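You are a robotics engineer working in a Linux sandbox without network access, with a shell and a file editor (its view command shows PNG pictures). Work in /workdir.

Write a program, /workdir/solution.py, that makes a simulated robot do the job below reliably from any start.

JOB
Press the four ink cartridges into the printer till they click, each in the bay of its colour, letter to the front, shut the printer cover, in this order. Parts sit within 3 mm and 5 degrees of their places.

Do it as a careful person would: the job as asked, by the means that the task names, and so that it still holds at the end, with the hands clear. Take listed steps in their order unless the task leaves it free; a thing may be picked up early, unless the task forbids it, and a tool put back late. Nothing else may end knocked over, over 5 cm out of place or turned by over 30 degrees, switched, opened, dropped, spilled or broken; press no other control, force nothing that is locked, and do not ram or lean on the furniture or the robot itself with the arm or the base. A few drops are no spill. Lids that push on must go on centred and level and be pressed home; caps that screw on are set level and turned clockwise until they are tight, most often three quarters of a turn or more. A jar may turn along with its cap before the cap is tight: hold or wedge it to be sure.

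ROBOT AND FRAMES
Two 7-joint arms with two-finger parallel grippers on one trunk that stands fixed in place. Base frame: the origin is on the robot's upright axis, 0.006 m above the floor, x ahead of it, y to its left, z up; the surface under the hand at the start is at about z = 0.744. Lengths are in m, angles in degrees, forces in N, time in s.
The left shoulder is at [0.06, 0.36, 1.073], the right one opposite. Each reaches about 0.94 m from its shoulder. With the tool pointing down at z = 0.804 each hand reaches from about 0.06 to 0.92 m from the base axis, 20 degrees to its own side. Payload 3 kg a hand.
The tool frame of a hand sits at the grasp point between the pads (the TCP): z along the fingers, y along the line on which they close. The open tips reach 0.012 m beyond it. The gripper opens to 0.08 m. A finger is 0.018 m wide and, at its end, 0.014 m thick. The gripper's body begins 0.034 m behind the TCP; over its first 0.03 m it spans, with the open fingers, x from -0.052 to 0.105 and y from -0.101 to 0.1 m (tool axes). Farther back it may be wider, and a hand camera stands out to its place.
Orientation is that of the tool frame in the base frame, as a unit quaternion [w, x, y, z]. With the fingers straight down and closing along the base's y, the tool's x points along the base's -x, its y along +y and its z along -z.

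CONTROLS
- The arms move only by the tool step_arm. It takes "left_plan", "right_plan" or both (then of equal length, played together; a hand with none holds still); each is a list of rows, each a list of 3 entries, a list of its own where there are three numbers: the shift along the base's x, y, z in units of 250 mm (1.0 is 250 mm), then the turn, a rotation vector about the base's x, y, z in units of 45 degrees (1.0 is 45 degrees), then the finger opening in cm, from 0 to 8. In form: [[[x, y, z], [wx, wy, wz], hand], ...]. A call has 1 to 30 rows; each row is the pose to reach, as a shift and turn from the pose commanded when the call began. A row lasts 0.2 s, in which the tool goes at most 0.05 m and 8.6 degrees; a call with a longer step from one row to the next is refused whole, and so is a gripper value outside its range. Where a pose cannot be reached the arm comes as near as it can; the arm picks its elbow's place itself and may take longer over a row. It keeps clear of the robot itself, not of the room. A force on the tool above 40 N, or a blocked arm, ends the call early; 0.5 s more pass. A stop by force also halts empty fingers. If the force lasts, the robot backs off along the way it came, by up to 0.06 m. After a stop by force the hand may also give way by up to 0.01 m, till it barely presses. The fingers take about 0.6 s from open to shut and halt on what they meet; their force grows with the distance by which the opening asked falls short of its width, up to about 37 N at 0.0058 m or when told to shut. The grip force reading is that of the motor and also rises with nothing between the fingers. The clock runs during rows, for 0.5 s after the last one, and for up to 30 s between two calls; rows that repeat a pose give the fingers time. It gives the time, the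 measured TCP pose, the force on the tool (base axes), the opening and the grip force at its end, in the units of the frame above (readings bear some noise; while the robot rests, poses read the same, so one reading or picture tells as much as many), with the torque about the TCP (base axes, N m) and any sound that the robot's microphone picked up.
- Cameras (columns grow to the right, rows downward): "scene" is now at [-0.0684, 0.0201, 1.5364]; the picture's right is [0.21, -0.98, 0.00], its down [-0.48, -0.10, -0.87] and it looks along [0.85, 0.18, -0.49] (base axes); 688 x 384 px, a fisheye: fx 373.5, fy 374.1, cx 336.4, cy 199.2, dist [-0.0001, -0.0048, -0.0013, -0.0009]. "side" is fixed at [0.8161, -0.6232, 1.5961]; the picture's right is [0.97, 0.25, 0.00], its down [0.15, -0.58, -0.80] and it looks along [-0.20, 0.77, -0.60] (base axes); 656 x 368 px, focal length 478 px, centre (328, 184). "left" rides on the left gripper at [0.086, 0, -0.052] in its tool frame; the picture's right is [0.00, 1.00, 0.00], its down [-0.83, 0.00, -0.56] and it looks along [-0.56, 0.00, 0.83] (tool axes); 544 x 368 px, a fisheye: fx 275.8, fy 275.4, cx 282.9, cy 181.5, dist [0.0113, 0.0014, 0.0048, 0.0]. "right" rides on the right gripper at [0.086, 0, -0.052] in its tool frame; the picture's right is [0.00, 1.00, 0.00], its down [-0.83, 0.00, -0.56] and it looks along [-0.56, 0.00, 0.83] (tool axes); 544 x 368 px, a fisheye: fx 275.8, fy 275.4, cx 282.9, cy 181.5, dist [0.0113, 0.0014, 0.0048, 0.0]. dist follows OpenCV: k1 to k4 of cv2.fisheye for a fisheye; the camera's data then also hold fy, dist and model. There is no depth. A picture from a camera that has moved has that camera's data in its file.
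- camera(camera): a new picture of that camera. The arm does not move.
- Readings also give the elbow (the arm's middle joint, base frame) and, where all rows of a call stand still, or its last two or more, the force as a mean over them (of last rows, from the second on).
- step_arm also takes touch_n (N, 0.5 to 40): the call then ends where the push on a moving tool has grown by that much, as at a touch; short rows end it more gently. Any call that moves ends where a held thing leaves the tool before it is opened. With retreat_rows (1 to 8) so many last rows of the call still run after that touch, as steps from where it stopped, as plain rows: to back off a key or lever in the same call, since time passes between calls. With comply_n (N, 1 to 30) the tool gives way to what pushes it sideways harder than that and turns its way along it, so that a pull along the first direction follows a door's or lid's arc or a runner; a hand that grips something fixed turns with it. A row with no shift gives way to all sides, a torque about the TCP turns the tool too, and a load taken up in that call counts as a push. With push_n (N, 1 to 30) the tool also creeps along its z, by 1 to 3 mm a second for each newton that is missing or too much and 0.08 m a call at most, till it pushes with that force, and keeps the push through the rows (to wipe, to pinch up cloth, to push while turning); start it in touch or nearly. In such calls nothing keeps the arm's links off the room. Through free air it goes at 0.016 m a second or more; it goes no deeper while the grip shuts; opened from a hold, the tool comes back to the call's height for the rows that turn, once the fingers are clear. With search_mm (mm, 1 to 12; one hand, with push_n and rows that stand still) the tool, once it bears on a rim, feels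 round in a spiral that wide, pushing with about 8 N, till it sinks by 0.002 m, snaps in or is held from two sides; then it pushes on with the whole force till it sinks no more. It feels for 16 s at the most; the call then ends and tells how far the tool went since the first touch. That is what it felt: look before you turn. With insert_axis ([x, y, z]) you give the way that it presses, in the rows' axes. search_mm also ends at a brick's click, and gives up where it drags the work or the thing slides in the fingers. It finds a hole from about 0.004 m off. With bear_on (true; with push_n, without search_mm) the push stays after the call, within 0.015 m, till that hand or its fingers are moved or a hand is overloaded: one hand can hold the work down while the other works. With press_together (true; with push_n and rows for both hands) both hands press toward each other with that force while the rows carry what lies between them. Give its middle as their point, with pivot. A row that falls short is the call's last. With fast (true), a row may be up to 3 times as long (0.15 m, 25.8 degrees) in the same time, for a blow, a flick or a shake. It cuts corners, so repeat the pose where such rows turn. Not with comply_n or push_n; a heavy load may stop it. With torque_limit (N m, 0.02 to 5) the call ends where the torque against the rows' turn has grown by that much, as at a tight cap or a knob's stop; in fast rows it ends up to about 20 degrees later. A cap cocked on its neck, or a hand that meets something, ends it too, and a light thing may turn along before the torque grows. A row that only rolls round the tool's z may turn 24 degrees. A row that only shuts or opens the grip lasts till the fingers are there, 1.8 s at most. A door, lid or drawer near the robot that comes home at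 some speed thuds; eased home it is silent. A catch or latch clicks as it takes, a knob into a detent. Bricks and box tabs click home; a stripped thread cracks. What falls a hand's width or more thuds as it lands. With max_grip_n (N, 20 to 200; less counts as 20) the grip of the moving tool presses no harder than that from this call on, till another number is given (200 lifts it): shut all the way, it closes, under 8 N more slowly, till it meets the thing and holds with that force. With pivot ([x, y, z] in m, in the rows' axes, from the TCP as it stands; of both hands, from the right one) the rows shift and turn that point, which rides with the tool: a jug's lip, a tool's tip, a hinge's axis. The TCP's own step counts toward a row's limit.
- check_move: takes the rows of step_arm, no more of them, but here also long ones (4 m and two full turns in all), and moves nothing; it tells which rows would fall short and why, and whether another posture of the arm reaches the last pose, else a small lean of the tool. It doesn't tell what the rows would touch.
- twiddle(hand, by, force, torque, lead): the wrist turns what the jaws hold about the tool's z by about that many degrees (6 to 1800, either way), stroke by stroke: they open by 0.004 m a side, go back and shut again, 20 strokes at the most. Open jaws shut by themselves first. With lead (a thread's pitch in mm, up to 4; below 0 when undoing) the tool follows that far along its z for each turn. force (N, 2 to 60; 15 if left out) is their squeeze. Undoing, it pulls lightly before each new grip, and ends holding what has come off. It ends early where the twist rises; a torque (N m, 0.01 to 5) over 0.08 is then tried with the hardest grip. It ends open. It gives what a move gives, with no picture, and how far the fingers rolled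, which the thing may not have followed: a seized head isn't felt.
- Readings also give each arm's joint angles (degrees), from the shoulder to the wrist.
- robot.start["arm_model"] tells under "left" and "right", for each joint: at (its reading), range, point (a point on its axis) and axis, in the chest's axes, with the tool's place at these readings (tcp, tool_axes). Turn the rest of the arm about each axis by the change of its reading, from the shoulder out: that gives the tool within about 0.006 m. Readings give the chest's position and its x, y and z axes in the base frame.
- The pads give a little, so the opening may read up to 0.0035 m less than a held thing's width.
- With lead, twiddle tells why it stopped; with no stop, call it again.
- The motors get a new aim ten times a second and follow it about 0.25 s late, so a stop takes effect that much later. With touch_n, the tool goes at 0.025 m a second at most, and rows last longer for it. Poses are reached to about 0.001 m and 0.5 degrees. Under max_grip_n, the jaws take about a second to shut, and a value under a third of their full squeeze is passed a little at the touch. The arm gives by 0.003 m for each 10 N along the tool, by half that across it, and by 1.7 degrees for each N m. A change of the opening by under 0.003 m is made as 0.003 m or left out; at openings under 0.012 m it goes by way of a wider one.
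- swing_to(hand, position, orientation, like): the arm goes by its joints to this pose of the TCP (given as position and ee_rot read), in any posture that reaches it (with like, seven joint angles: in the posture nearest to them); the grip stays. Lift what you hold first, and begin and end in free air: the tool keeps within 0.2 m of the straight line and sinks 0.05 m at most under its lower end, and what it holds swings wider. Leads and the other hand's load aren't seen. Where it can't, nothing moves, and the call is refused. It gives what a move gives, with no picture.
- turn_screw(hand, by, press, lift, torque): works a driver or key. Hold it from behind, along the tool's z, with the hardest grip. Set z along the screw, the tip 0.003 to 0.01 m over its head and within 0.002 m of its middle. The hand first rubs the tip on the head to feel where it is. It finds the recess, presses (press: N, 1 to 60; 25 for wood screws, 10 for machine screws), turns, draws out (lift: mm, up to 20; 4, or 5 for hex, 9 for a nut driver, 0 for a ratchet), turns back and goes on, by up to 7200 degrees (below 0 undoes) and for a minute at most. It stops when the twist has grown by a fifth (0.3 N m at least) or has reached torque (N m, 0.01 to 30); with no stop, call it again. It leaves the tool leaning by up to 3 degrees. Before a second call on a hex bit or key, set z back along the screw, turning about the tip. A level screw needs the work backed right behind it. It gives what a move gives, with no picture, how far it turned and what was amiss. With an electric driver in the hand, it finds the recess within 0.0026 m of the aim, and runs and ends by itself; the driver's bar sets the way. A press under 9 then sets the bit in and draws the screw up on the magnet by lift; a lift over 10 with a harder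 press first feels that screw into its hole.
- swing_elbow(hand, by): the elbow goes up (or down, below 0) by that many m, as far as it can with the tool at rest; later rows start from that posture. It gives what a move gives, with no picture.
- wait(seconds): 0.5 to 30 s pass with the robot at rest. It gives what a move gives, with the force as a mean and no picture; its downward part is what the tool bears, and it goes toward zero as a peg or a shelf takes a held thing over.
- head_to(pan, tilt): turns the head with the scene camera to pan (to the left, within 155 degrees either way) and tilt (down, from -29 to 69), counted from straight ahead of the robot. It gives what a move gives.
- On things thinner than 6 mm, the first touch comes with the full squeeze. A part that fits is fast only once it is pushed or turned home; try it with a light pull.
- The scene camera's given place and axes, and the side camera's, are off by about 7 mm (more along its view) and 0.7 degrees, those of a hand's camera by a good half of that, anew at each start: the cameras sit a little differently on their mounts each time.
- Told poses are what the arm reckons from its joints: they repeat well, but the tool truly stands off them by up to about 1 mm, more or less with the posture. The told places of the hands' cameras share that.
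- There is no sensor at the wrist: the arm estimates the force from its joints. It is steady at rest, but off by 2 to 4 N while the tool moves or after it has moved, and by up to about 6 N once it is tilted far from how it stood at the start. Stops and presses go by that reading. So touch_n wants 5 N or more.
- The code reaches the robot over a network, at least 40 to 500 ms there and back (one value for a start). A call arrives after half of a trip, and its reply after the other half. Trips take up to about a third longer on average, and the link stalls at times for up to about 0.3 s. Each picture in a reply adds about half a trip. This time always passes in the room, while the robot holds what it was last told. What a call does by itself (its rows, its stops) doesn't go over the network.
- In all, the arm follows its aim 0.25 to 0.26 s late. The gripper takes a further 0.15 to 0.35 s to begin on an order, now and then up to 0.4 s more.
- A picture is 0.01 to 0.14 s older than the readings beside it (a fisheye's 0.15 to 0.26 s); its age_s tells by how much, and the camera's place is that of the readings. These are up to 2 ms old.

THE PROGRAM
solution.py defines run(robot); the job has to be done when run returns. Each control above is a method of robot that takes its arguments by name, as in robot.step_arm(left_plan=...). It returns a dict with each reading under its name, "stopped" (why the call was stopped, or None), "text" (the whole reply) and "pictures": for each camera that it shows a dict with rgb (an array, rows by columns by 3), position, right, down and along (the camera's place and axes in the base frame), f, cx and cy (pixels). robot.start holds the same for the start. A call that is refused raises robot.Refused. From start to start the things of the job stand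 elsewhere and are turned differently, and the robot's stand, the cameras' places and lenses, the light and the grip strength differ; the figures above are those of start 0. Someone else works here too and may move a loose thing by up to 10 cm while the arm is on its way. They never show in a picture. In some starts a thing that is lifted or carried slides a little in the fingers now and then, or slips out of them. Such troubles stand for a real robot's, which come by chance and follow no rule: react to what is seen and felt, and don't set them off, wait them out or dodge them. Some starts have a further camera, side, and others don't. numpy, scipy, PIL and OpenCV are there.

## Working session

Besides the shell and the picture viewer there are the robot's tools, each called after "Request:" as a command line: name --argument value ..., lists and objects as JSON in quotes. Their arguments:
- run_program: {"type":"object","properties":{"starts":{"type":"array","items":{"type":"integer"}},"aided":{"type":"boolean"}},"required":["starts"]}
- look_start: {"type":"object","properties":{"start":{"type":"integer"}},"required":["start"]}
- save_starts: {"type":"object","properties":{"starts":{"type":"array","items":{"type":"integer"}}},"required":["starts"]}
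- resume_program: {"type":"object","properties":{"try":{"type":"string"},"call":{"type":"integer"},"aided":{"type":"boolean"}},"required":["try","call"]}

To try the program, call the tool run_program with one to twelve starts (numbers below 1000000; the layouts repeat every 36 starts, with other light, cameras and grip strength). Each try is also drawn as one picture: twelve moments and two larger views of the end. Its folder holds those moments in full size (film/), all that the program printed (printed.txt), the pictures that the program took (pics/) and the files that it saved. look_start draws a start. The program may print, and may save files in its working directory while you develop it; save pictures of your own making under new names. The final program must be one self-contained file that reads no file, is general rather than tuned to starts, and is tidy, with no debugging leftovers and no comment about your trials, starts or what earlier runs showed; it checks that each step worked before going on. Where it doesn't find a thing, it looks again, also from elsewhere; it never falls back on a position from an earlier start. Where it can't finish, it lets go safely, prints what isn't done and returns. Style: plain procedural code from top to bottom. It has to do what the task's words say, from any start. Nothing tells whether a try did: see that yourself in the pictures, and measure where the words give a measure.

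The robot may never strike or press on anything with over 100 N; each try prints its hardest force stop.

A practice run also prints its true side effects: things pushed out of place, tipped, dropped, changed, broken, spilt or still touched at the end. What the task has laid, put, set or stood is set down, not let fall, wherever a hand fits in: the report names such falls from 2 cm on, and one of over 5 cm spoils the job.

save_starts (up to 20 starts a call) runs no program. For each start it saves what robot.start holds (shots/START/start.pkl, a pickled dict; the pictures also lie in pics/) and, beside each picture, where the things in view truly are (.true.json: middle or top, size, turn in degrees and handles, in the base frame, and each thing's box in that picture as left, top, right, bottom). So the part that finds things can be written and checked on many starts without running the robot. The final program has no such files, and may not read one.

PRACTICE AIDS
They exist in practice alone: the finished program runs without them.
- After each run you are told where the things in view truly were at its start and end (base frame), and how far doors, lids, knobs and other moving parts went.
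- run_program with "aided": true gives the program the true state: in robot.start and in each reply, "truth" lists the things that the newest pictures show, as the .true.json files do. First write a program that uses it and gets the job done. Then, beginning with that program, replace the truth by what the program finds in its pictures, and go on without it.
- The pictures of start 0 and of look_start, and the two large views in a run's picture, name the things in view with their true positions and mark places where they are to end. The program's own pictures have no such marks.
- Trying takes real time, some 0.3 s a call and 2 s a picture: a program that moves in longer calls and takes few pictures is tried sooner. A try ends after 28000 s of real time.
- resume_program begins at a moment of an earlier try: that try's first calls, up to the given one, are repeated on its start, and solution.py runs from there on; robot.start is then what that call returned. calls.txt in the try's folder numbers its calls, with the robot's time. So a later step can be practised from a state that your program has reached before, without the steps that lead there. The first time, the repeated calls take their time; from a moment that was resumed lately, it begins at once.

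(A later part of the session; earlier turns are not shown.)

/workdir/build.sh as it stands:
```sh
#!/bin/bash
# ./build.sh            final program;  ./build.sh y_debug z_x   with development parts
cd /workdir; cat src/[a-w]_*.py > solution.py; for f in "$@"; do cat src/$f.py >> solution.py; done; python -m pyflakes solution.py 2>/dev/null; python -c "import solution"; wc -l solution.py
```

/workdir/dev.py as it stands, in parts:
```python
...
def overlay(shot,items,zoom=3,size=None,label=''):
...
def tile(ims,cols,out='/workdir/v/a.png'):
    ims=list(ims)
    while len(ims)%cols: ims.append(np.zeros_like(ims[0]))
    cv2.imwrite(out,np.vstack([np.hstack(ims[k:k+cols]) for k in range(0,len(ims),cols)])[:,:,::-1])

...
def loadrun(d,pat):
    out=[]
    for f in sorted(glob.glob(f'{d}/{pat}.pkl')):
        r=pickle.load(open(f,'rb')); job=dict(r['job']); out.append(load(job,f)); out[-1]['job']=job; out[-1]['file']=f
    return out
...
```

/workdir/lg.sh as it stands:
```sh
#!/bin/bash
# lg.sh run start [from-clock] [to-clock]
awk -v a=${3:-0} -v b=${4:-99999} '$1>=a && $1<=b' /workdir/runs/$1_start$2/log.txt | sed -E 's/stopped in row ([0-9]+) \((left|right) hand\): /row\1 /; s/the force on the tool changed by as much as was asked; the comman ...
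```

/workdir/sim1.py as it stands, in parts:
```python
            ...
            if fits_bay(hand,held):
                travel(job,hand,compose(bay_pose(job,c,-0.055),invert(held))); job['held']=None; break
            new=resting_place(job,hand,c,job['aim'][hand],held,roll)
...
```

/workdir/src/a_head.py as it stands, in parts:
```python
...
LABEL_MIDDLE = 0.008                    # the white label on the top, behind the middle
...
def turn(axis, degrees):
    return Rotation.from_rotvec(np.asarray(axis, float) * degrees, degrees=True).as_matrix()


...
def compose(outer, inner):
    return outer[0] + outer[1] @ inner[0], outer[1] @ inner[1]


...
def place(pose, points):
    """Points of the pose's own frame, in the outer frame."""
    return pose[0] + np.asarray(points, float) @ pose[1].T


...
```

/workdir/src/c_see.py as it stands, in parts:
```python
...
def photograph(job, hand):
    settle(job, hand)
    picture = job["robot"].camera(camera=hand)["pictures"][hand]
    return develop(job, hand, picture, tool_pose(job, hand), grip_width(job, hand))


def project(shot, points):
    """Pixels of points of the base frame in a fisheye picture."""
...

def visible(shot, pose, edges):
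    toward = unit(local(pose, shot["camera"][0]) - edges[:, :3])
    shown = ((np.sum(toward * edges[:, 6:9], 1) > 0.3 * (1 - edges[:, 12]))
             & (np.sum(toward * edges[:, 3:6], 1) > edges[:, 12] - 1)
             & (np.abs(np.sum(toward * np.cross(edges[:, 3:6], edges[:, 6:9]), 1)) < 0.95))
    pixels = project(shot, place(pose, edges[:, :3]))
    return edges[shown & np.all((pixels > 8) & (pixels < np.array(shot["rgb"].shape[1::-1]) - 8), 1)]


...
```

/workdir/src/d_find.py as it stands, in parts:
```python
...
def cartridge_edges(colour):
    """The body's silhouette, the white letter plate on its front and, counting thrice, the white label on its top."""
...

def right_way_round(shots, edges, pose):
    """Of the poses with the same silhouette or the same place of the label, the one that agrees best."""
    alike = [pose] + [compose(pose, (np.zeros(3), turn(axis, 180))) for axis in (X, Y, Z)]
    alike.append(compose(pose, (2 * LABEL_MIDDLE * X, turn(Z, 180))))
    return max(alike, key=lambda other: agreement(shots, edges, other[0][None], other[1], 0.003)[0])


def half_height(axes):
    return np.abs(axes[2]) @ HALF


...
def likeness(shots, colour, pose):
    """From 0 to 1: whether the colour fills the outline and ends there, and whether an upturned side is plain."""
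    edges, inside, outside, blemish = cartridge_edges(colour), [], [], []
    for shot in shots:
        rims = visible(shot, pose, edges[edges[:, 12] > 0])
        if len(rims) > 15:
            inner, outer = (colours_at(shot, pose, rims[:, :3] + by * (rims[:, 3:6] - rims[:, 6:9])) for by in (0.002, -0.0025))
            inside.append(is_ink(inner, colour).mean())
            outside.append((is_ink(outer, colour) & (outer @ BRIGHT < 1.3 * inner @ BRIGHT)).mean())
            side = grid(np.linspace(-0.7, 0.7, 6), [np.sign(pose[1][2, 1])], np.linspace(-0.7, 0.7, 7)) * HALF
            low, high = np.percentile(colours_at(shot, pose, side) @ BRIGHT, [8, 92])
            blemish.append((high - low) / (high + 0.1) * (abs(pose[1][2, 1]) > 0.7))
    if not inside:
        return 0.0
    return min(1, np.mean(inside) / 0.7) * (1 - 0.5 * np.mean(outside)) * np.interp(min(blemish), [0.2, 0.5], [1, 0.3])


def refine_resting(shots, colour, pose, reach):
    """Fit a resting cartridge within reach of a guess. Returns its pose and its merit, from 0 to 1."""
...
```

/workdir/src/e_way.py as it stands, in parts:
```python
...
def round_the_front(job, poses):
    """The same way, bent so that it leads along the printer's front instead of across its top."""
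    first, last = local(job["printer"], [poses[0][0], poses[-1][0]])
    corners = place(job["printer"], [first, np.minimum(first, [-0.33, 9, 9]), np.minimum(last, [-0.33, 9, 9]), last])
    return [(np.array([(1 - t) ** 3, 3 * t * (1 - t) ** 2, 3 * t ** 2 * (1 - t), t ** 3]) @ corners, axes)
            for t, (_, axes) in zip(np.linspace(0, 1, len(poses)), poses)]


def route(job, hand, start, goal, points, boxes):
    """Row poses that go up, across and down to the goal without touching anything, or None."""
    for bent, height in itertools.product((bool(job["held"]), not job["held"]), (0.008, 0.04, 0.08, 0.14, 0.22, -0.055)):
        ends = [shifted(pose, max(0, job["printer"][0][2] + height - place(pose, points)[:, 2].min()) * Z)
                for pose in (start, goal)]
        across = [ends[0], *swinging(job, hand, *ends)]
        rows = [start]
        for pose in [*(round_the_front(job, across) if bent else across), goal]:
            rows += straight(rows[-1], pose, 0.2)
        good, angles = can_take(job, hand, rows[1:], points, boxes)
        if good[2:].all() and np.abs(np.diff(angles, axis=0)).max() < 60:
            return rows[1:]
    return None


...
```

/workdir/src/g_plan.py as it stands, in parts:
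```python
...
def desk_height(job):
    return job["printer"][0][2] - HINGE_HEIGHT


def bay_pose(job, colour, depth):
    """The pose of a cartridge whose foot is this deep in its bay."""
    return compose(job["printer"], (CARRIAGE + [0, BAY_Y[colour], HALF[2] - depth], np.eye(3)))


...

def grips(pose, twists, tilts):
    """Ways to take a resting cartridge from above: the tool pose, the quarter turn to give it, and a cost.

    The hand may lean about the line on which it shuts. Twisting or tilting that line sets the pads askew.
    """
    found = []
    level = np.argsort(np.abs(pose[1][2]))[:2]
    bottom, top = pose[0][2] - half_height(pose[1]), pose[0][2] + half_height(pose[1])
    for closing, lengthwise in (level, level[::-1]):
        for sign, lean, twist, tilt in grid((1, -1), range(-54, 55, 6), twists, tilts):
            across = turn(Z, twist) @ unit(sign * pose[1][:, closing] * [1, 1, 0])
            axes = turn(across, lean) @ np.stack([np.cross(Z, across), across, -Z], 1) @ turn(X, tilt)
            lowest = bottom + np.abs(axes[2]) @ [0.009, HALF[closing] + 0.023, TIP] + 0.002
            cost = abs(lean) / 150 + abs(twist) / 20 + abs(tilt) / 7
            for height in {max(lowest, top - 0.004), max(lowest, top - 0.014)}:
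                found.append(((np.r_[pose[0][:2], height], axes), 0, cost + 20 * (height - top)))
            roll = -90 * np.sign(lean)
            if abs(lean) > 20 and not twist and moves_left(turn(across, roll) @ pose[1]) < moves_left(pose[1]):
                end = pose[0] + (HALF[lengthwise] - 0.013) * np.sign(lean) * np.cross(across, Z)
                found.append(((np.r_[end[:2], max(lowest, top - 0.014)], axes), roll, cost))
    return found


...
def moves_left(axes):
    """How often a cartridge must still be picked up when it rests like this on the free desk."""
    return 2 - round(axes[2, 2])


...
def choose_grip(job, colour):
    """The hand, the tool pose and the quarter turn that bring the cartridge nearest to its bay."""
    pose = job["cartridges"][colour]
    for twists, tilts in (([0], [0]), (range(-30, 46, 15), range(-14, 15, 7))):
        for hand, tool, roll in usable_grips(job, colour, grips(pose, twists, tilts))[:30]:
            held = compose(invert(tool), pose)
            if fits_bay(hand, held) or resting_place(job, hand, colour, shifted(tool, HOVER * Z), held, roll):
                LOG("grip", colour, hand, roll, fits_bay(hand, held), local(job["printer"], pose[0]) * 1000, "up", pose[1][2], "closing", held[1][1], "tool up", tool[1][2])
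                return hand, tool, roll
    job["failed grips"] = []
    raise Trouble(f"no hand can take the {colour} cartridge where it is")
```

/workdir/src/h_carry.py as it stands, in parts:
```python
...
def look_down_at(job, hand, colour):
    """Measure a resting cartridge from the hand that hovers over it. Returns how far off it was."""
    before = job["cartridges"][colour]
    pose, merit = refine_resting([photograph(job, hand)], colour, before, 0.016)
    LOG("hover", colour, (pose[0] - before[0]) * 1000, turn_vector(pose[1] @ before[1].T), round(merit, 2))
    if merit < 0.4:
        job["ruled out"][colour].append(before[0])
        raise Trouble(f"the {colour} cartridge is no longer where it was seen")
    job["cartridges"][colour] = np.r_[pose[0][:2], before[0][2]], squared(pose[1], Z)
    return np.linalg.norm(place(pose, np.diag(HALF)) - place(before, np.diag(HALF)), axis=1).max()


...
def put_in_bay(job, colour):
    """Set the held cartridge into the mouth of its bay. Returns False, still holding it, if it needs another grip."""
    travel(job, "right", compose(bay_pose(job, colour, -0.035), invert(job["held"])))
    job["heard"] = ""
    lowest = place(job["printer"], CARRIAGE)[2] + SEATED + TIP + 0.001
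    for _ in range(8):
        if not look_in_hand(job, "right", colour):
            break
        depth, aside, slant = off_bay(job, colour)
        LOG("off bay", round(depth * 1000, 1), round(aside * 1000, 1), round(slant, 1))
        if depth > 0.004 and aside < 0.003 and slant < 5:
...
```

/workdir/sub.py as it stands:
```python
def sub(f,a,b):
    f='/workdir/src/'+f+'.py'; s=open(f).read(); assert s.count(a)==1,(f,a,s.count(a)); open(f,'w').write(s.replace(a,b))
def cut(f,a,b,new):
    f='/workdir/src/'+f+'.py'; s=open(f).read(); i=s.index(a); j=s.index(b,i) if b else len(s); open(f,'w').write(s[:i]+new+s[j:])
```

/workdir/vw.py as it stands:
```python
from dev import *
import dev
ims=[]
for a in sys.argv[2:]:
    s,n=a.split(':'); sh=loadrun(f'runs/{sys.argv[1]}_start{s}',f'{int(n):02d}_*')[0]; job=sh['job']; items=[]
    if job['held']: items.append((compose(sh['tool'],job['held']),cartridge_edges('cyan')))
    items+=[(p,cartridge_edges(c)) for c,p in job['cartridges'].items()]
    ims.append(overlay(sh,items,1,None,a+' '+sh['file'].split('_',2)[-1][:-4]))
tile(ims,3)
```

View /workdir/v/a.png

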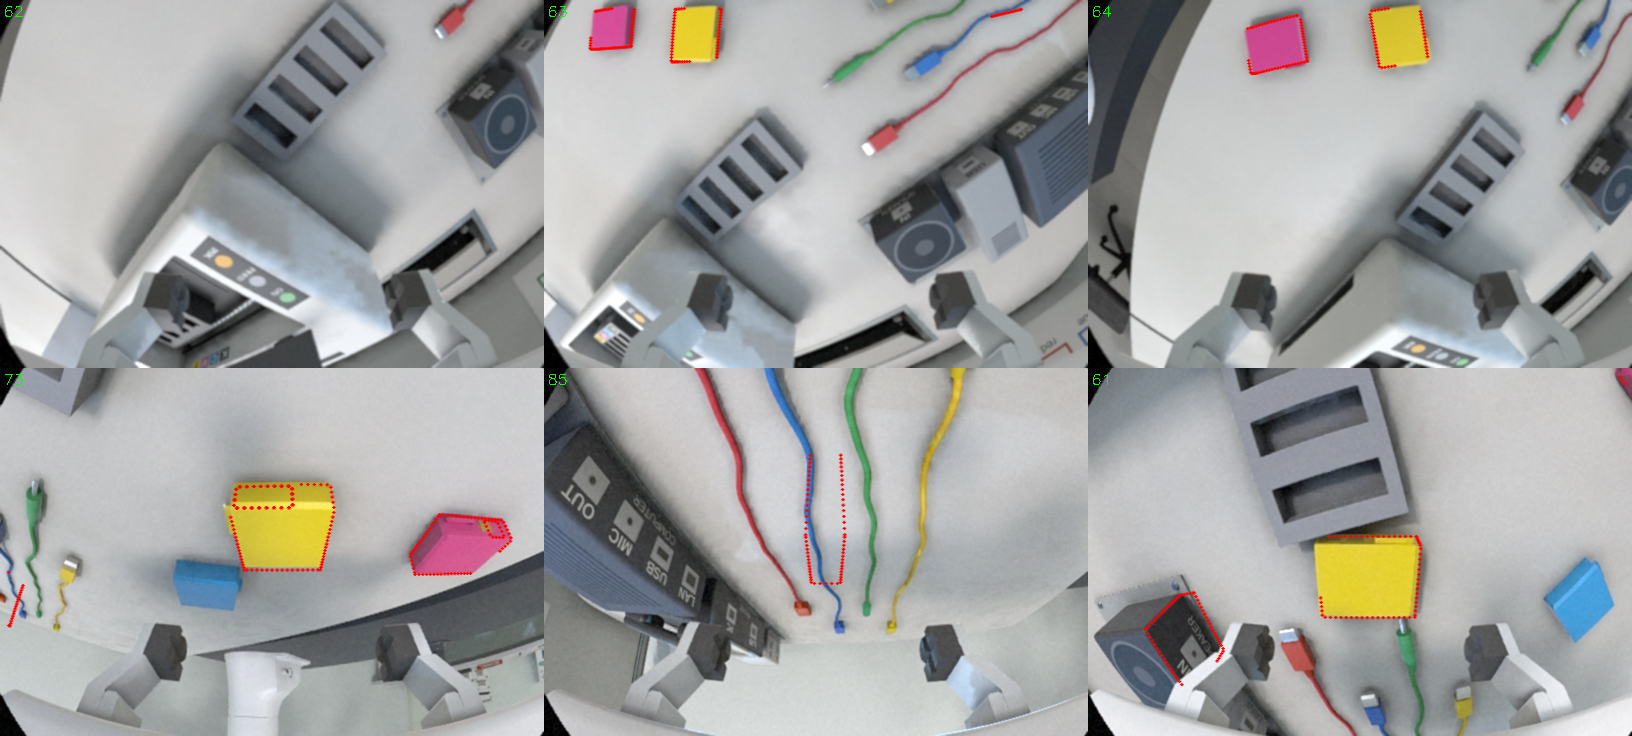

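```bash
cd /workdir && python - <<'E'
from sub import *
sub('h_carry','bay_pose(job, colour, -0.035)','bay_pose(job, colour, -0.05)')
sub('d_find','''def right_way_round(shots, edges, pose):
    """Of the poses with the same silhouette or the same place of the label, the one that agrees best."""
    alike = [pose] + [compose(pose, (np.zeros(3), turn(axis, 180))) for axis in (X, Y, Z)]
    alike.append(compose(pose, (2 * LABEL_MIDDLE * X, turn(Z, 180))))
''','''def same_silhouette(pose):
    return [pose] + [compose(pose, (np.zeros(3), turn(axis, 180))) for axis in (X, Y, Z)]


def right_way_round(shots, edges, pose):
    """Of the poses with the same silhouette or the same place of the label, the one that agrees best."""
    alike = same_silhouette(pose) + [compose(pose, (2 * LABEL_MIDDLE * X, turn(Z, 180)))]
''')
sub('d_find','''        rims = visible(shot, pose, edges[edges[:, 12] > 0])
        if len(rims) > 15:
''','''        rims = visible(shot, pose, edges[edges[:, 12] > 0])
        if len(rims) and in_picture(shot, place(pose, edges[:, :3])).mean() > 0.8:
''')
sub('c_see','''def visible(shot, pose, edges):
''','''def in_picture(shot, points):
    pixels = project(shot, points)
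    return np.all((pixels > 8) & (pixels < np.array(shot["rgb"].shape[1::-1]) - 8), 1)


def visible(shot, pose, edges):
''')
sub('c_see','''    pixels = project(shot, place(pose, edges[:, :3]))
    return edges[shown & np.all((pixels > 8) & (pixels < np.array(shot["rgb"].shape[1::-1]) - 8), 1)]
''','''    return edges[shown & in_picture(shot, place(pose, edges[:, :3]))]
''')
sub('h_carry','''    before = job["cartridges"][colour]
    pose, merit = refine_resting([photograph(job, hand)], colour, before, 0.016)
''','''    before, shot = job["cartridges"][colour], photograph(job, hand)
    guesses = same_silhouette(before) if moves_left(before[1]) > 1 else [before]
    pose, merit = max((refine_resting([shot], colour, guess, 0.016) for guess in guesses), key=lambda result: result[1])
''')
sub('g_plan','def grips(pose, twists, tilts):','def grips(job, pose, twists, tilts):')
sub('g_plan','    bottom, top = pose[0][2] - half_height(pose[1]), pose[0][2] + half_height(pose[1])\n','    top = pose[0][2] + half_height(pose[1])\n')
sub('g_plan','lowest = bottom + np','lowest = desk_height(job) + np')
sub('g_plan','grips(pose, twists, tilts))[:30]','grips(job, pose, twists, tilts))[:30]')
sub('e_way','np.minimum(first, [-0.33, 9, 9]), np.minimum(last, [-0.33, 9, 9])','np.minimum(first, [-0.28, 9, 9]), np.minimum(last, [-0.28, 9, 9])')
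sub('e_way','''    for bent, height in itertools.product((bool(job["held"]), not job["held"]), (0.008, 0.04, 0.08, 0.14, 0.22, -0.055)):
''','''    heights = (-0.06, 0.008, 0.04, 0.08, 0.14, 0.22) if job["held"] else (0.008, 0.04, 0.08, 0.14, 0.22, -0.055)
    for bent, height in itertools.product((bool(job["held"]), not job["held"]), heights):
''')
E
sed -i 's/bay_pose(job,c,-0.055)/bay_pose(job,c,-0.05)/' sim1.py
./build.sh y_debug; (OMP_NUM_THREADS=1 python sim1.py 0 5 13 & OMP_NUM_THREADS=1 python sim1.py 7 10 21; wait)
```

```text
1126 solution.py
0 | y Ry-6 | b Ry+0 | m Lx+0d Ry+0 | c Lx-12d Ry+0 3
7 | b Ry+0 | m Lx+0d Ry+0 | c Lx-18d(0.2) Ry+0 | y Lz-12d(0.4) Rx-24rd(0.5) Ry+0 5
5 | b Ry+0 | m Lx+0d Ry+0 | c Lx-18d(0.2) Ry+0 | y Rx-30rd(0.7) Ry+0 5
10 | y Lx+6d Ry+0 | b Lx+6d Ry+0 | m Lx+0d Ry+0 | c Lx+24(0.1) Ry+0 4
13 | y Ry-12 | m Lx+0d Ry+0 | c Lx-30(0.5) Ry+0 | b Rx-30rd(0.1) Ry+0 4
21 | y Ry+0 | b Ry+0 | c Lx+0d Ry+0 | m Ly-48d Ry+0 13
```

Request:
run_program --starts '[0,5,7,10,14,21]'

```text
start 0: the program ran to its end; ended at 364 s after 196 calls; force stops 0; side effects: none; picture: runs/014_start0/film.png
truly, at the start (base frame, m): ink cartridge middle [0.61, 0.169, 0.777], turned 110.0 degrees; ink cartridge middle [0.635, 0.102, 0.777], turned 110.0 degrees; ink cartridge middle [0.625, 0.137, 0.777], turned -70.0 degrees; ink cartridge middle [0.6, 0.204, 0.777], turned -70.0 degrees; printer cover middle [0.853, -0.111, 0.956], turned to 112.1 degrees (shut 0.0, open 125.0)
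truly, at the end (base frame, m): ink cartridge middle [0.755, -0.131, 0.844], turned -86.0 degrees; ink cartridge middle [0.757, -0.157, 0.844], turned -86.0 degrees; ink cartridge middle [0.759, -0.183, 0.844], turned -86.0 degrees; ink cartridge middle [0.761, -0.209, 0.845], turned -86.0 degrees; printer cover middle [0.748, -0.119, 0.881], turned to -0.0 degrees (shut 0.0, open 125.0); yellow plug middle [0.595, 0.403, 0.75], turned -176.0 degrees
truly, parts that move: printer cover turns from 0 (shut) to 125 (open) degrees: 112.1 at the start, -0 to 112.5 on the way, -0 at the end; end desk cable flap turns from 0 (shut) to 95 (open) degrees: -0 at the start, -0 to -0 on the way, -0 at the end
Done.

start 5: the program ran to its end; ended at 813 s after 326 calls; force stops 0; side effects: none; picture: runs/014_start5/film.png
truly, at the start (base frame, m): ink cartridge middle [0.589, -0.066, 0.791], turned 98.0 degrees; ink cartridge middle [0.599, -0.137, 0.791], turned 98.0 degrees; ink cartridge middle [0.597, -0.101, 0.791], turned -82.0 degrees; ink cartridge middle [0.575, 0.022, 0.766], turned 162.0 degrees; printer cover middle [0.775, -0.345, 0.973], turned to 106.1 degrees (shut 0.0, open 125.0)
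truly, at the end (base frame, m): ink cartridge middle [0.534, -0.404, 0.766], turned 162.0 degrees; ink cartridge middle [0.688, -0.392, 0.859], turned -84.0 degrees; ink cartridge middle [0.691, -0.418, 0.858], turned -84.0 degrees; ink cartridge middle [0.575, 0.022, 0.766], turned 162.0 degrees; printer cover middle [0.775, -0.345, 0.973], turned to 106.3 degrees (shut 0.0, open 125.0)
truly, parts that move: printer cover turns from 0 (shut) to 125 (open) degrees: 106.1 at the start, 106.1 to 106.3 on the way, 106.3 at the end; end desk cable flap turns from 0 (shut) to 95 (open) degrees: 17.7 at the start, 17.7 to 17.7 on the way, 17.7 at the end
Not done: the black cartridge is not in its bay.
Not done: the yellow cartridge is not in its bay.
Not done: the cover is not shut.

start 7: the program ran to its end; ended at 445 s after 221 calls; force stops 0; side effects: none; picture: runs/014_start7/film.png
truly, at the start (base frame, m): ink cartridge middle [0.675, 0.064, 0.787], turned 82.0 degrees; ink cartridge middle [0.665, -0.008, 0.787], turned 82.0 degrees; ink cartridge middle [0.673, 0.028, 0.787], turned -98.0 degrees; ink cartridge middle [0.772, 0.018, 0.762], turned 17.0 degrees; printer cover middle [0.81, -0.262, 0.966], turned to 112.8 degrees (shut 0.0, open 125.0)
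truly, at the end (base frame, m): ink cartridge middle [0.71, -0.257, 0.854], turned -100.0 degrees; ink cartridge middle [0.705, -0.283, 0.854], turned -100.0 degrees; ink cartridge middle [0.701, -0.308, 0.854], turned -100.0 degrees; ink cartridge middle [0.696, -0.334, 0.854], turned -100.0 degrees; printer cover middle [0.706, -0.244, 0.891], turned to -0.0 degrees (shut 0.0, open 125.0)
truly, parts that move: printer cover turns from 0 (shut) to 125 (open) degrees: 112.8 at the start, -0 to 113.3 on the way, -0 at the end; end desk cable flap turns from 0 (shut) to 95 (open) degrees: -0 at the start, -0 to -0 on the way, -0 at the end
Done.

start 10: the program ran to its end; ended at 499 s after 256 calls; force stops 0; side effects: none; picture: runs/014_start10/film.png
truly, at the start (base frame, m): ink cartridge middle [0.801, 0.141, 0.78], turned 48.0 degrees; ink cartridge middle [0.753, 0.087, 0.78], turned 48.0 degrees; ink cartridge middle [0.779, 0.112, 0.78], turned -132.0 degrees; ink cartridge middle [0.827, 0.166, 0.78], turned -132.0 degrees; printer cover middle [0.835, -0.169, 0.955], turned to 120.0 degrees (shut 0.0, open 125.0)
truly, at the end (base frame, m): ink cartridge middle [0.726, -0.163, 0.847], turned -99.0 degrees; ink cartridge middle [0.722, -0.189, 0.847], turned -99.0 degrees; ink cartridge middle [0.718, -0.214, 0.848], turned -99.0 degrees; ink cartridge middle [0.714, -0.24, 0.847], turned -99.0 degrees; printer cover middle [0.722, -0.15, 0.885], turned to -0.0 degrees (shut 0.0, open 125.0)
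truly, parts that move: printer cover turns from 0 (shut) to 125 (open) degrees: 120 at the start, -0 to 121.1 on the way, -0 at the end; end desk cable flap turns from 0 (shut) to 95 (open) degrees: -0 at the start, -0 to -0 on the way, -0 at the end
Done.

start 14: the program ran to its end; ended at 548 s after 308 calls; force stops 0; side effects: none; picture: runs/014_start14/film.png
truly, at the start (base frame, m): ink cartridge middle [0.62, 0.236, 0.777], turned 100.0 degrees; ink cartridge middle [0.632, 0.165, 0.777], turned 100.0 degrees; ink cartridge middle [0.629, 0.201, 0.777], turned -80.0 degrees; ink cartridge middle [0.475, 0.294, 0.752], turned -176.0 degrees; printer cover middle [0.822, -0.038, 0.949], turned to 124.3 degrees (shut 0.0, open 125.0)
truly, at the end (base frame, m): ink cartridge middle [0.712, -0.069, 0.844], turned -80.0 degrees; ink cartridge middle [0.717, -0.095, 0.845], turned -80.0 degrees; ink cartridge middle [0.721, -0.12, 0.844], turned -80.0 degrees; ink cartridge middle [0.475, 0.294, 0.752], turned -176.0 degrees; printer cover middle [0.823, -0.038, 0.949], turned to 124.8 degrees (shut 0.0, open 125.0); yellow plug middle [0.502, 0.447, 0.75], turned -170.0 degrees; green plug middle [0.553, 0.369, 0.749], turned -170.0 degrees; blue plug middle [0.58, 0.445, 0.75], turned -170.0 degrees
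truly, parts that move: printer cover turns from 0 (shut) to 125 (open) degrees: 124.3 at the start, 124.3 to 124.8 on the way, 124.8 at the end; end desk cable flap turns from 0 (shut) to 95 (open) degrees: -0 at the start, -0 to -0 on the way, -0 at the end
Not done: the yellow cartridge is not in its bay.
Not done: the cover is not shut.

start 21: the program ran to its end; ended at 421 s after 215 calls; force stops 0; side effects: none; picture: runs/014_start21/film.png
truly, at the start (base frame, m): ink cartridge middle [0.664, 0.068, 0.776], turned 94.0 degrees; ink cartridge middle [0.668, -0.003, 0.776], turned 94.0 degrees; ink cartridge middle [0.801, -0.048, 0.771], turned 53.0 degrees; ink cartridge middle [0.664, 0.105, 0.776], turned -86.0 degrees; printer cover middle [0.758, -0.284, 0.955], turned to 111.5 degrees (shut 0.0, open 125.0)
truly, at the end (base frame, m): ink cartridge middle [0.66, -0.273, 0.843], turned -103.0 degrees; ink cartridge middle [0.654, -0.298, 0.843], turned -104.0 degrees; ink cartridge middle [0.648, -0.324, 0.843], turned -103.0 degrees; ink cartridge middle [0.642, -0.349, 0.843], turned -103.0 degrees; printer cover middle [0.656, -0.26, 0.88], turned to -0.0 degrees (shut 0.0, open 125.0)
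truly, parts that move: printer cover turns from 0 (shut) to 125 (open) degrees: 111.5 at the start, -0 to 111.9 on the way, -0 at the end; end desk cable flap turns from 0 (shut) to 95 (open) degrees: -0 at the start, -0 to -0 on the way, -0 at the end
Done.
```

```bash
cd /workdir && for s in 0 7 10 21; do echo "== $s"; ./lg.sh 014 $s | grep "TROUBLE\|searched\|thud"; done; echo == 5; ./lg.sh 014 5 | grep -v "press\|off bay\|snap" | cut -c1-120 | head -64; echo == 14; ./lg.sh 014 14 | grep -v "press\|off bay\|snap" | cut -c1-130 | sed -n '22,40p'
```

```text
== 0
160 #14 TROUBLE the magenta cartridge slipped out of the fingers
== 7
== 10
226 #17 searched (np.float64(0.005062749969048649), np.float64(0.0028542184757834616), np.float64(0.20256261066074904))
396 #30 ! row9 the held thing left the tool thud
397 #30 TROUBLE the cyan cartridge slipped out of the fingers
== 21
319 #29 TROUBLE the magenta cartridge was not made out in the hand
== 5
30 #5 found yellow ([-143.0, 387.0, -130.0], 0.63) ([-141.0, 386.0, -130.0], 0.56)
30 #5 found magenta ([-134.0, 261.0, -107.0], 0.76) ([-134.0, 261.0, -107.0], 0.75)
30 #5 found cyan ([-132.0, 225.0, -107.0], 0.76) ([-132.0, 225.0, -107.0], 0.76)
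30 #5 found black ([-135.0, 297.0, -107.0], 0.56) ([-135.0, 297.0, -107.0], 0.55)
30 #5 grip black right 0 True [-135. 297. -106.8] up [0. 0. 1.] closing [-0. 1. -0.] tool up [ 0. 0. -1.]
65 #6 hover black [ 0.2 -0.2 0.1] [-0. -0. -0.8] 0.52
72 #6 shut -0.0 0.0155 29.1 [1.3, -0.6, 0.0]
79 #6 ! row23 the held thing left the tool thud
80 #6 TROUBLE the black cartridge slipped out of the fingers
97 #9 found yellow ([-143.0, 387.0, -130.0], 0.6) ([-141.0, 386.0, -130.0], 0.56)
97 #9 found magenta ([-134.0, 261.0, -107.0], 0.84) ([-134.0, 261.0, -107.0], 0.84)
97 #9 found cyan ([-132.0, 225.0, -107.0], 0.76) ([-132.0, 225.0, -107.0], 0.75)
97 #9 found black ([-225.0, -31.0, -131.0], 0.96) ([-234.0, -28.0, -131.0], 0.74)
97 #9 grip magenta left 0 False [-134.3 260.9 -106.7] up [-0. -0. 1.] closing [ 1. -0. 0.] tool up [ 0. 0. -1.]
120 #10 hover magenta [0.5 0.6 1.2] [-0. 0. -1.] 0.63
127 #10 shut -0.4 0.0459 29.4 [1.4, 2.3, -0.6]
133 #11 held magenta [ 0.2 0. -2.2] [ 0.1 -1.6 -0.1] 0.82
136 #11 set 3.3 [0.5, 1.9, 3.8]
139 #11 grip magenta right 0 True [-300. 280. -111.] up [-0. -0. 1.] closing [0. 1. 0.] tool up [ 0. 0. -1.]
149 #12 hover magenta [-0.7 -1.3 -0.4] [ 0. 0. -0.3] 0.9
156 #12 shut 0.2 0.0155 29.1 [1.5, -0.7, 0.8]
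162 #12 ! row17 the held thing left the tool thud
163 #12 TROUBLE the magenta cartridge slipped out of the fingers
180 #15 found yellow ([-143.0, 387.0, -130.0], 0.55) ([-143.0, 387.0, -130.0], 0.54)
180 #15 found magenta ([-314.0, 108.0, -131.0], 0.73) ([-320.0, 99.0, -131.0], 0.25)
180 #15 found cyan ([-133.0, 225.0, -106.0], 0.77) ([-133.0, 225.0, -106.0], 0.77)
180 #15 found black ([-226.0, -31.0, -131.0], 0.97) ([-232.0, -28.0, -131.0], 0.56)
180 #15 grip cyan left 0 False [-133.1 225.1 -106.3] up [0. 0. 1.] closing [-1. 0. 0.] tool up [-0.3 -0. -1. ]
203 #16 hover cyan [1. 1.8 1.1] [-0. 0. 0.2] 0.66
211 #16 shut -0.3 0.0462 28.9 [-0.2, -0.6, 2.1]
213 #16 ! row6 the held thing left the tool None
214 #16 TROUBLE the cyan cartridge slipped out of the fingers
226 #19 found yellow ([-143.0, 387.0, -129.0], 0.58) ([-143.0, 387.0, -130.0], 0.57)
226 #19 found magenta ([-314.0, 108.0, -131.0], 0.71) ([-319.0, 99.0, -132.0], 0.24)
226 #19 found cyan ([-218.0, 220.0, -130.0], 0.73) ([-218.0, 220.0, -130.0], 0.73)
226 #19 found black ([-226.0, -31.0, -132.0], 0.94) ([-235.0, -27.0, -131.0], 0.71)
226 #19 grip yellow right 90.0 False [-142.9 386.9 -129.4] up [-0. -1. -0.] closing [ 1. -0. -0.] tool up [-0.5 -0. -0.9
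259 #20 hover yellow [ 1.4 -0.1 -1.4] [ 0. -0. -0.4] 0.78
268 #20 shut 16.3 0.0598 0.0 [2.5, -2.1, -0.5]
268 #20 TROUBLE the fingers did not get hold of the yellow cartridge
288 #23 found yellow ([-143.0, 387.0, -130.0], 0.57) ([-143.0, 387.0, -130.0], 0.49)
288 #23 found magenta ([-314.0, 107.0, -132.0], 0.72) ([-308.0, 114.0, -116.0], 0.22)
288 #23 found cyan ([-218.0, 220.0, -130.0], 0.73) ([-218.0, 219.0, -130.0], 0.65)
288 #23 found black ([-227.0, -31.0, -131.0], 0.87) ([-232.0, -28.0, -131.0], 0.58)
288 #23 grip yellow right -90.0 False [-143. 386.8 -130. ] up [-0. -1. -0.] closing [-1. 0. 0.] tool up [ 0.7 -0. -0.7]
319 #24 hover yellow [ 2.3 -0.2 1. ] [ 26. 178.1 0. ] 0.87
319 #24 grip yellow right 90.0 False [-140.7 386.3 -130. ] up [-0. 1. 0.] closing [-1. -0. 0.] tool up [-0.4 0. -0.9]
325 #25 hover yellow [-1.9 0.4 -0.3] [ -26.9 -178. 0. ] 0.73
325 #25 grip yellow right -90.0 False [-142.6 386.9 -130. ] up [ 0. -1. -0.] closing [-1. -0. 0.] tool up [ 0.7 -0. -0.7
331 #26 hover yellow [ 1.9 -0.6 1. ] [ 0. -0. -179.8] 0.87
331 #26 TROUBLE the yellow cartridge does not stay where it is seen
349 #29 found yellow ([-143.0, 387.0, -130.0], 0.58) ([-137.0, 390.0, -131.0], 0.3)
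349 #29 found magenta ([-314.0, 108.0, -131.0], 0.67) ([-320.0, 99.0, -131.0], 0.25)
349 #29 found cyan ([-219.0, 220.0, -130.0], 0.74) ([-219.0, 219.0, -130.0], 0.6)
349 #29 found black ([-226.0, -31.0, -131.0], 0.94) ([-232.0, -28.0, -131.0], 0.62)
349 #29 grip cyan right 0 False [-218.7 220.2 -130.3] up [-0. -1. -0.] closing [-0. -0. 1.] tool up [ 0.2 0. -1. ]
389 #30 hover cyan [ 1.9 -0.8 0.7] [ -0. 0. -179.6] 0.92
389 #30 grip cyan left 90.0 False [-216.8 219.2 -130.3] up [ 0. -1. -0.] closing [1. 0. 0.] tool up [-0.4 -0. -0.9]
403 #31 hover cyan [-0.5 1.3 0.3] [-178.5 -22.9 -0. ] 0.77
403 #31 grip cyan right 0 False [-217.2 220.5 -130.3] up [-0. 1. 0.] closing [ 0. -0. 1.] tool up [ 0.2 -0. -1. ]
417 #32 hover cyan [ 0.4 -0. 0.5] [-0. 0. 0.4] 0.82
425 #32 shut 0.1 0.0552 29.4 [-1.4, -0.9, 1.2]
433 #33 held cyan [-0.6 -0.6 4.8] [-0. -1.5 0. ] 0.68
439 #33 set 2.5 [2.0, -1.3, -0.9]
== 14
177 #15 grip cyan left 0 False [-110.5 231.2 -107.4] up [0. 0. 1.] closing [-1. 0. 0.] tool up [-0.2 0. -1. ]
186 #16 hover cyan [-0.3 2.8 1.3] [-0. -0. 0.7] 0.67
194 #16 shut -0.7 0.0459 28.3 [-1.2, 0.4, 0.9]
195 #16 ! row5 the held thing left the tool None
196 #16 TROUBLE the cyan cartridge slipped out of the fingers
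209 #19 found yellow ([-245.0, 386.0, -132.0], 0.96) ([-245.0, 386.0, -132.0], 0.95)
209 #19 found cyan ([-109.0, 233.0, -107.0], 0.74) ([-109.0, 233.0, -107.0], 0.73)
209 #19 grip cyan left 0 False [-109.3 232.6 -106.9] up [0. 0. 1.] closing [-1. 0. 0.] tool up [-0.2 0. -1. ]
216 #20 hover cyan [-0.4 2.5 0.8] [-0. 0. 1.6] 0.66
224 #20 shut 0.1 0.0462 28.5 [0.7, 0.8, -0.6]
232 #21 held cyan [-0.3 -0.1 -1.2] [ 0.6 -0.6 -0.1] 0.74
237 #21 set 17.3 [0.0, 0.9, -0.9]
240 #21 grip cyan right 0 True [-340. 100. -111.] up [-0. -0. 1.] closing [-0. 1. 0.] tool up [ 0. 0. -1.]
250 #22 hover cyan [ 1.1 0.7 -0.4] [-0. 0. -0.3] 0.93
258 #22 shut -0.8 0.0154 27.9 [-1.1, -2.8, 3.7]
265 #23 held cyan [-0.2 0.1 -0.1] [0. 0.5 0.3] 0.93
270 #24 held cyan [-0.1 -0. 0.1] [0. 0. 0.1] 0.84
274 #25 held cyan [ 1.1 0. -0.5] [-0. 0.5 0.1] 0.79
285 #25 grip yellow left 0 False [-244.7 385.8 -131.9] up [0. 1. 0.] closing [-1. 0. 0.] tool up [ 0.2 -0. -1. ]
```

```bash
cd /workdir && ./lg.sh 014 5 440 | grep -v "press\|off bay\|snap\| found " | cut -c1-120 ; echo == 14; ./lg.sh 014 14 285 | grep -v "press\|off bay\|snap" | cut -c1-130 | head -24; grep -c "as much as" runs/014_start*/log.txt; awk '$1>=228 && $1<=238' runs/014_start14/log.txt | cut -c1-100
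```

```text
442 #33 grip cyan left 90.0 False [-320. 260. -131.3] up [-0. 1. 0.] closing [-1. -0. -0.] tool up [-0.4 -0. -0.9]
452 #34 hover cyan [ 1.4 0.3 -0.1] [ 0. 0. -0.6] 0.87
459 #34 shut -0.1 0.0453 29.6 [0.6, 0.2, 0.9]
467 #35 held cyan [-0.2 0.3 -0.3] [-0.2 0.2 0.1] 0.92
469 #35 set 1.4 [-0.4, 3.5, 3.9]
472 #35 grip cyan right 0 True [-320. 260. -111.] up [-0. -0. 1.] closing [-0. 1. 0.] tool up [ 0. 0. -1.]
486 #36 hover cyan [-0.1 -0.2 -0.4] [ 0. -0. -0.1] 0.97
493 #36 shut 0.2 0.0155 29.0 [0.9, -0.7, 0.3]
502 #37 held cyan [0. 0.1 0.5] [-0.2 0.5 0.1] 0.93
507 #38 held cyan [0.1 0. 0. ] [-0. 0.1 -0. ] 0.89
511 #39 held cyan [ 1.3 0.1 -0.6] [-0.1 0.5 0. ] 0.77
522 #39 grip magenta left 90.0 False [-314.1 108.3 -131.2] up [ 0. -1. -0.] closing [1. 0. 0.] tool up [-0.4 -0. -0.9]
532 #40 hover magenta [ 1.6 -1.1 -0. ] [ 0. 0. -0.4] 0.79
540 #40 shut 0.1 0.0453 29.0 [0.9, 0.6, 1.2]
548 #41 held magenta [-0.8 -0.2 0.4] [ 0.2 -0.1 -0.1] 0.94
550 #41 set 0.8 [0.0, 2.4, 1.3]
553 #41 grip magenta right 0 True [-320. 260. -111.] up [0. 0. 1.] closing [ 0. 1. -0.] tool up [ 0. 0. -1.]
564 #42 hover magenta [ 0. -0.3 -0.5] [ 0. 0. -0.6] 0.87
571 #42 shut 0.2 0.0155 29.6 [0.5, 0.2, 0.0]
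580 #43 held magenta [0.2 0.1 0.9] [-0. 0.7 0.4] 0.9
584 #44 held magenta [ 0.2 0. -0. ] [-0. 0.1 -0. ] 0.89
588 #45 held magenta [ 1.1 0.1 -0.6] [-0.1 0.4 0. ] 0.83
599 #45 grip black right 90.0 False [-226.3 -30.7 -131.2] up [-0. -1. 0.] closing [ 1. -0. 0.] tool up [-0.4 -0. -0.9]
599 #45 TROUBLE no free way for the right hand
617 #48 grip yellow right -90.0 False [-143.3 387. -129.7] up [-0. -1. -0.] closing [-1. 0. 0.] tool up [ 0.7 0. -0.7]
648 #49 hover yellow [ 2.6 -0.7 0.9] [ 0. -0. 179.4] 0.87
648 #49 grip yellow right 90.0 False [-140.8 386.1 -129.7] up [-0. -1. 0.] closing [ 1. -0. -0.] tool up [-0.4 -0. -0.9]
653 #50 hover yellow [-1.6 0.3 -0.7] [ 0. 0. 179.9] 0.77
653 #50 grip yellow right -90.0 False [-142.4 386.6 -129.7] up [ 0. -1. -0.] closing [-1. -0. 0.] tool up [ 0.7 0. -0.7]
659 #51 hover yellow [ 1.5 -0.1 1. ] [ 0. -0. -179.7] 0.84
659 #51 TROUBLE the yellow cartridge does not stay where it is seen
678 #54 grip yellow right -90.0 False [-143.3 387.1 -130. ] up [-0. -1. -0.] closing [-1. 0. 0.] tool up [ 0.7 -0. -0.7]
707 #55 hover yellow [ 2.7 -0.7 1. ] [ 0. -0. 179.7] 0.85
707 #55 grip yellow right 90.0 False [-140.8 386.1 -130. ] up [ 0. -1. 0.] closing [ 1. 0. -0.] tool up [-0.4 0. -0.9]
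713 #56 hover yellow [-1.8 0.3 -0.5] [ -27.2 -177.9 -0. ] 0.72
713 #56 grip yellow right -90.0 False [-142.5 386.6 -130. ] up [ 0. 1. -0.] closing [ 1. -0. 0.] tool up [ 0.7 -0. -0.7]
719 #57 hover yellow [ 1.8 -0.2 1.1] [ 27.4 177.9 -0. ] 0.86
719 #57 TROUBLE the yellow cartridge does not stay where it is seen
737 #60 grip black right 90.0 False [-226.4 -30.7 -131.2] up [-0. -1. 0.] closing [ 1. -0. 0.] tool up [-0.4 0. -0.9]
762 #60 TROUBLE no free way for the right hand
774 #63 grip black right 90.0 False [-226.3 -31. -131.4] up [-0. -1. 0.] closing [ 1. -0. 0.] tool up [-0.4 0. -0.9]
804 #64 hover black [-0.3 -1. 0.9] [ 52.2 172.3 -0. ] 0.48
804 #64 grip black right 0 False [-226.7 -32. -131.4] up [0. 1. 0.] closing [ 1. -0. 0.] tool up [-0.4 -0. -0.9]
808 #65 hover black [-2.4 1. 1.3] [-0. -0. -0.2] 0.37
808 #65 TROUBLE the black cartridge is no longer where it was seen
== 14
285 #25 grip yellow left 0 False [-244.7 385.8 -131.9] up [0. 1. 0.] closing [-1. 0. 0.] tool up [ 0.2 -0. -1. ]
294 #26 hover yellow [-1.7 1.7 0.5] [ 25.2 178.2 -0. ] 0.72
294 #26 grip yellow left -90.0 False [-246.1 387.8 -131.9] up [-0. -1. 0.] closing [-1. 0. -0.] tool up [ 0.7 -0. -0.7]
299 #27 hover yellow [ 1.9 -0.8 1.2] [ 0. -0. -179.8] 0.81
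299 #27 grip yellow left 0 False [-244.3 386.7 -131.9] up [ 0. -1. 0.] closing [ 1. 0. -0.] tool up [ 0.2 0. -1. ]
304 #28 hover yellow [-2. 0.7 0.8] [ -0. 0. 179.9] 0.7
304 #28 TROUBLE the yellow cartridge does not stay where it is seen
317 #31 found yellow ([-244.0, 386.0, -131.0], 0.96) ([-244.0, 386.0, -131.0], 0.95)
317 #31 grip yellow left 0 False [-244.5 386.1 -131.4] up [0. 1. 0.] closing [-1. 0. 0.] tool up [ 0.2 0. -1. ]
322 #32 hover yellow [-2. 1.2 0.5] [ 25.1 178.2 -0. ] 0.7
322 #32 grip yellow left -90.0 False [-246.2 387.6 -131.4] up [-0. -1. 0.] closing [-1. 0. 0.] tool up [ 0.7 0. -0.7]
327 #33 hover yellow [ 1.9 -0.4 1.1] [ -0. 0. 179.8] 0.83
327 #33 grip yellow left 0 False [-244.4 386.9 -131.4] up [ 0. -1. 0.] closing [ 1. 0. -0.] tool up [ 0.2 0. -1. ]
331 #34 hover yellow [-1.8 0.5 0.4] [ -0. -0. -179.9] 0.72
331 #34 TROUBLE the yellow cartridge does not stay where it is seen
344 #37 found yellow ([-245.0, 386.0, -132.0], 0.96) ([-245.0, 386.0, -132.0], 0.95)
344 #37 grip yellow right 0 False [-244.5 385.9 -131.8] up [0. 1. 0.] closing [ 1. -0. -0.] tool up [ 0.3 0. -1. ]
357 #37 TROUBLE the right hand was stopped on its way (the arm fell short)
377 #40 found yellow ([-245.0, 386.0, -132.0], 0.95) ([-245.0, 386.0, -132.0], 0.95)
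377 #40 grip yellow right 0 False [-244.7 385.7 -131.6] up [0. 1. 0.] closing [ 1. -0. -0.] tool up [ 0.3 -0. -1. ]
389 #40 TROUBLE the right hand was stopped on its way (the arm fell short)
409 #43 found yellow ([-244.0, 386.0, -131.0], 0.96) ([-244.0, 386.0, -131.0], 0.96)
409 #43 grip yellow right 0 False [-244.4 385.9 -131.2] up [0. 1. 0.] closing [ 1. -0. -0.] tool up [ 0.3 0. -1. ]
421 #43 TROUBLE the right hand was stopped on its way (the arm fell short)
runs/014_start0/log.txt:4
runs/014_start10/log.txt:9
runs/014_start14/log.txt:4
runs/014_start21/log.txt:4
runs/014_start5/log.txt:4
runs/014_start7/log.txt:3
232 #21 held cyan [-0.3 -0.1 -1.2] [ 0.6 -0.6 -0.1] 0.74
233 #21   ! stopped in row 4 (left hand): the force on the tool changed by as much as was asked; the
236 #21   ! stopped in row 3 (left hand): the force on the tool changed by as much as was asked; the
237 #21 set 17.3 [0.0, 0.9, -0.9]
```

```bash
cd /workdir && python vw.py 014 5:20 5:24 5:25 14:26 14:27 21:29
```

```text
(no output)
```

View /workdir/v/a.png

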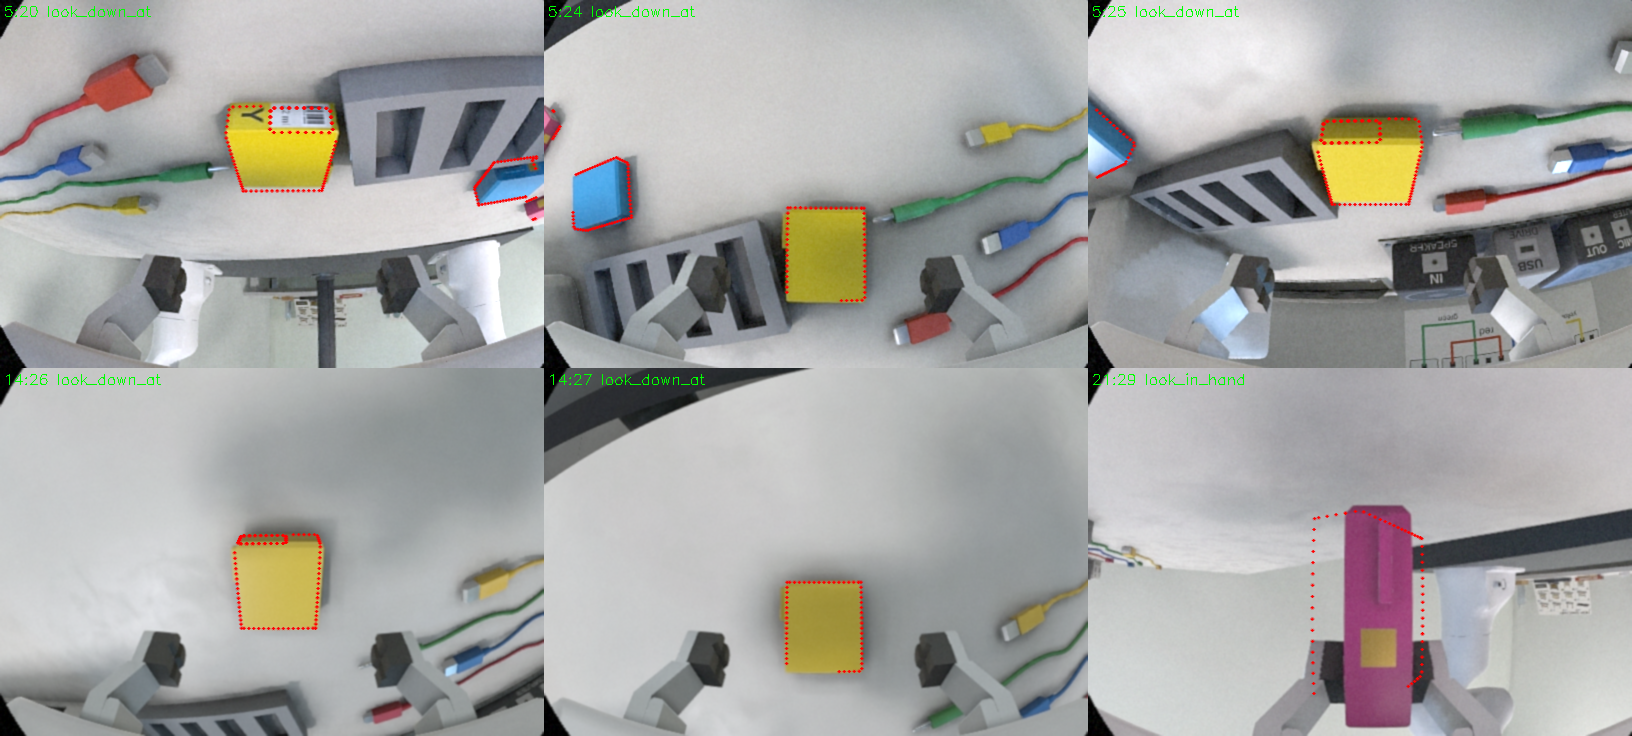

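```bash
cd /workdir && ./lg.sh 014 21 290 320 | cut -c1-140; grep -n "" runs/014_start14/calls.txt | awk -F'[ :]+' '{print}' | sed -n '222,232p' | cut -c1-160; python - <<'E'
from dev import *
ims=[]
for r,s,n in (('014',5,64),('014',5,65),('014',5,24),('014',14,27),('014',5,30),('014',5,40)):
    sh=loadrun(f'runs/{r}_start{s}',f'{n}_*')[0]; c=sh['job']['colour']; p=sh['job']['cartridges'][c]
    p,m=refine_resting([sh],c,p,0.008)
    ims.append(overlay(sh,[(p,cartridge_edges(c)[::2])],3,(500,400),f'{n} {m:.2f} {likeness([sh],c,p):.2f}'))
tile(ims,3)
E
```

```text
290 #28 hover magenta [-0.9 -0.7 0.3] [-0. 0. 1.4] 0.74
298 #28 shut -0.1 0.016 36.6 [2.1, 2.2, 1.7]
309 #29 held magenta [ 4.6 -3.8 5.8] [ 1.3 15.8 -1.8] 0.31
316 #29 set 14.3 [0.9, -2.6, -2.5]
319 #29 TROUBLE the magenta cartridge was not made out in the hand
222:222 401.6 s wait
223:223 401.7 s camera
224:224 404.0 s step_arm
225:225 405.2 s wait
226:226 405.3 s camera
227:227 407.6 s step_arm
228:228 408.8 s wait
229:229 408.9 s camera
230:230 413.9 s step_arm
231:231 419.9 s step_arm
232:232 421.1 s wait
```

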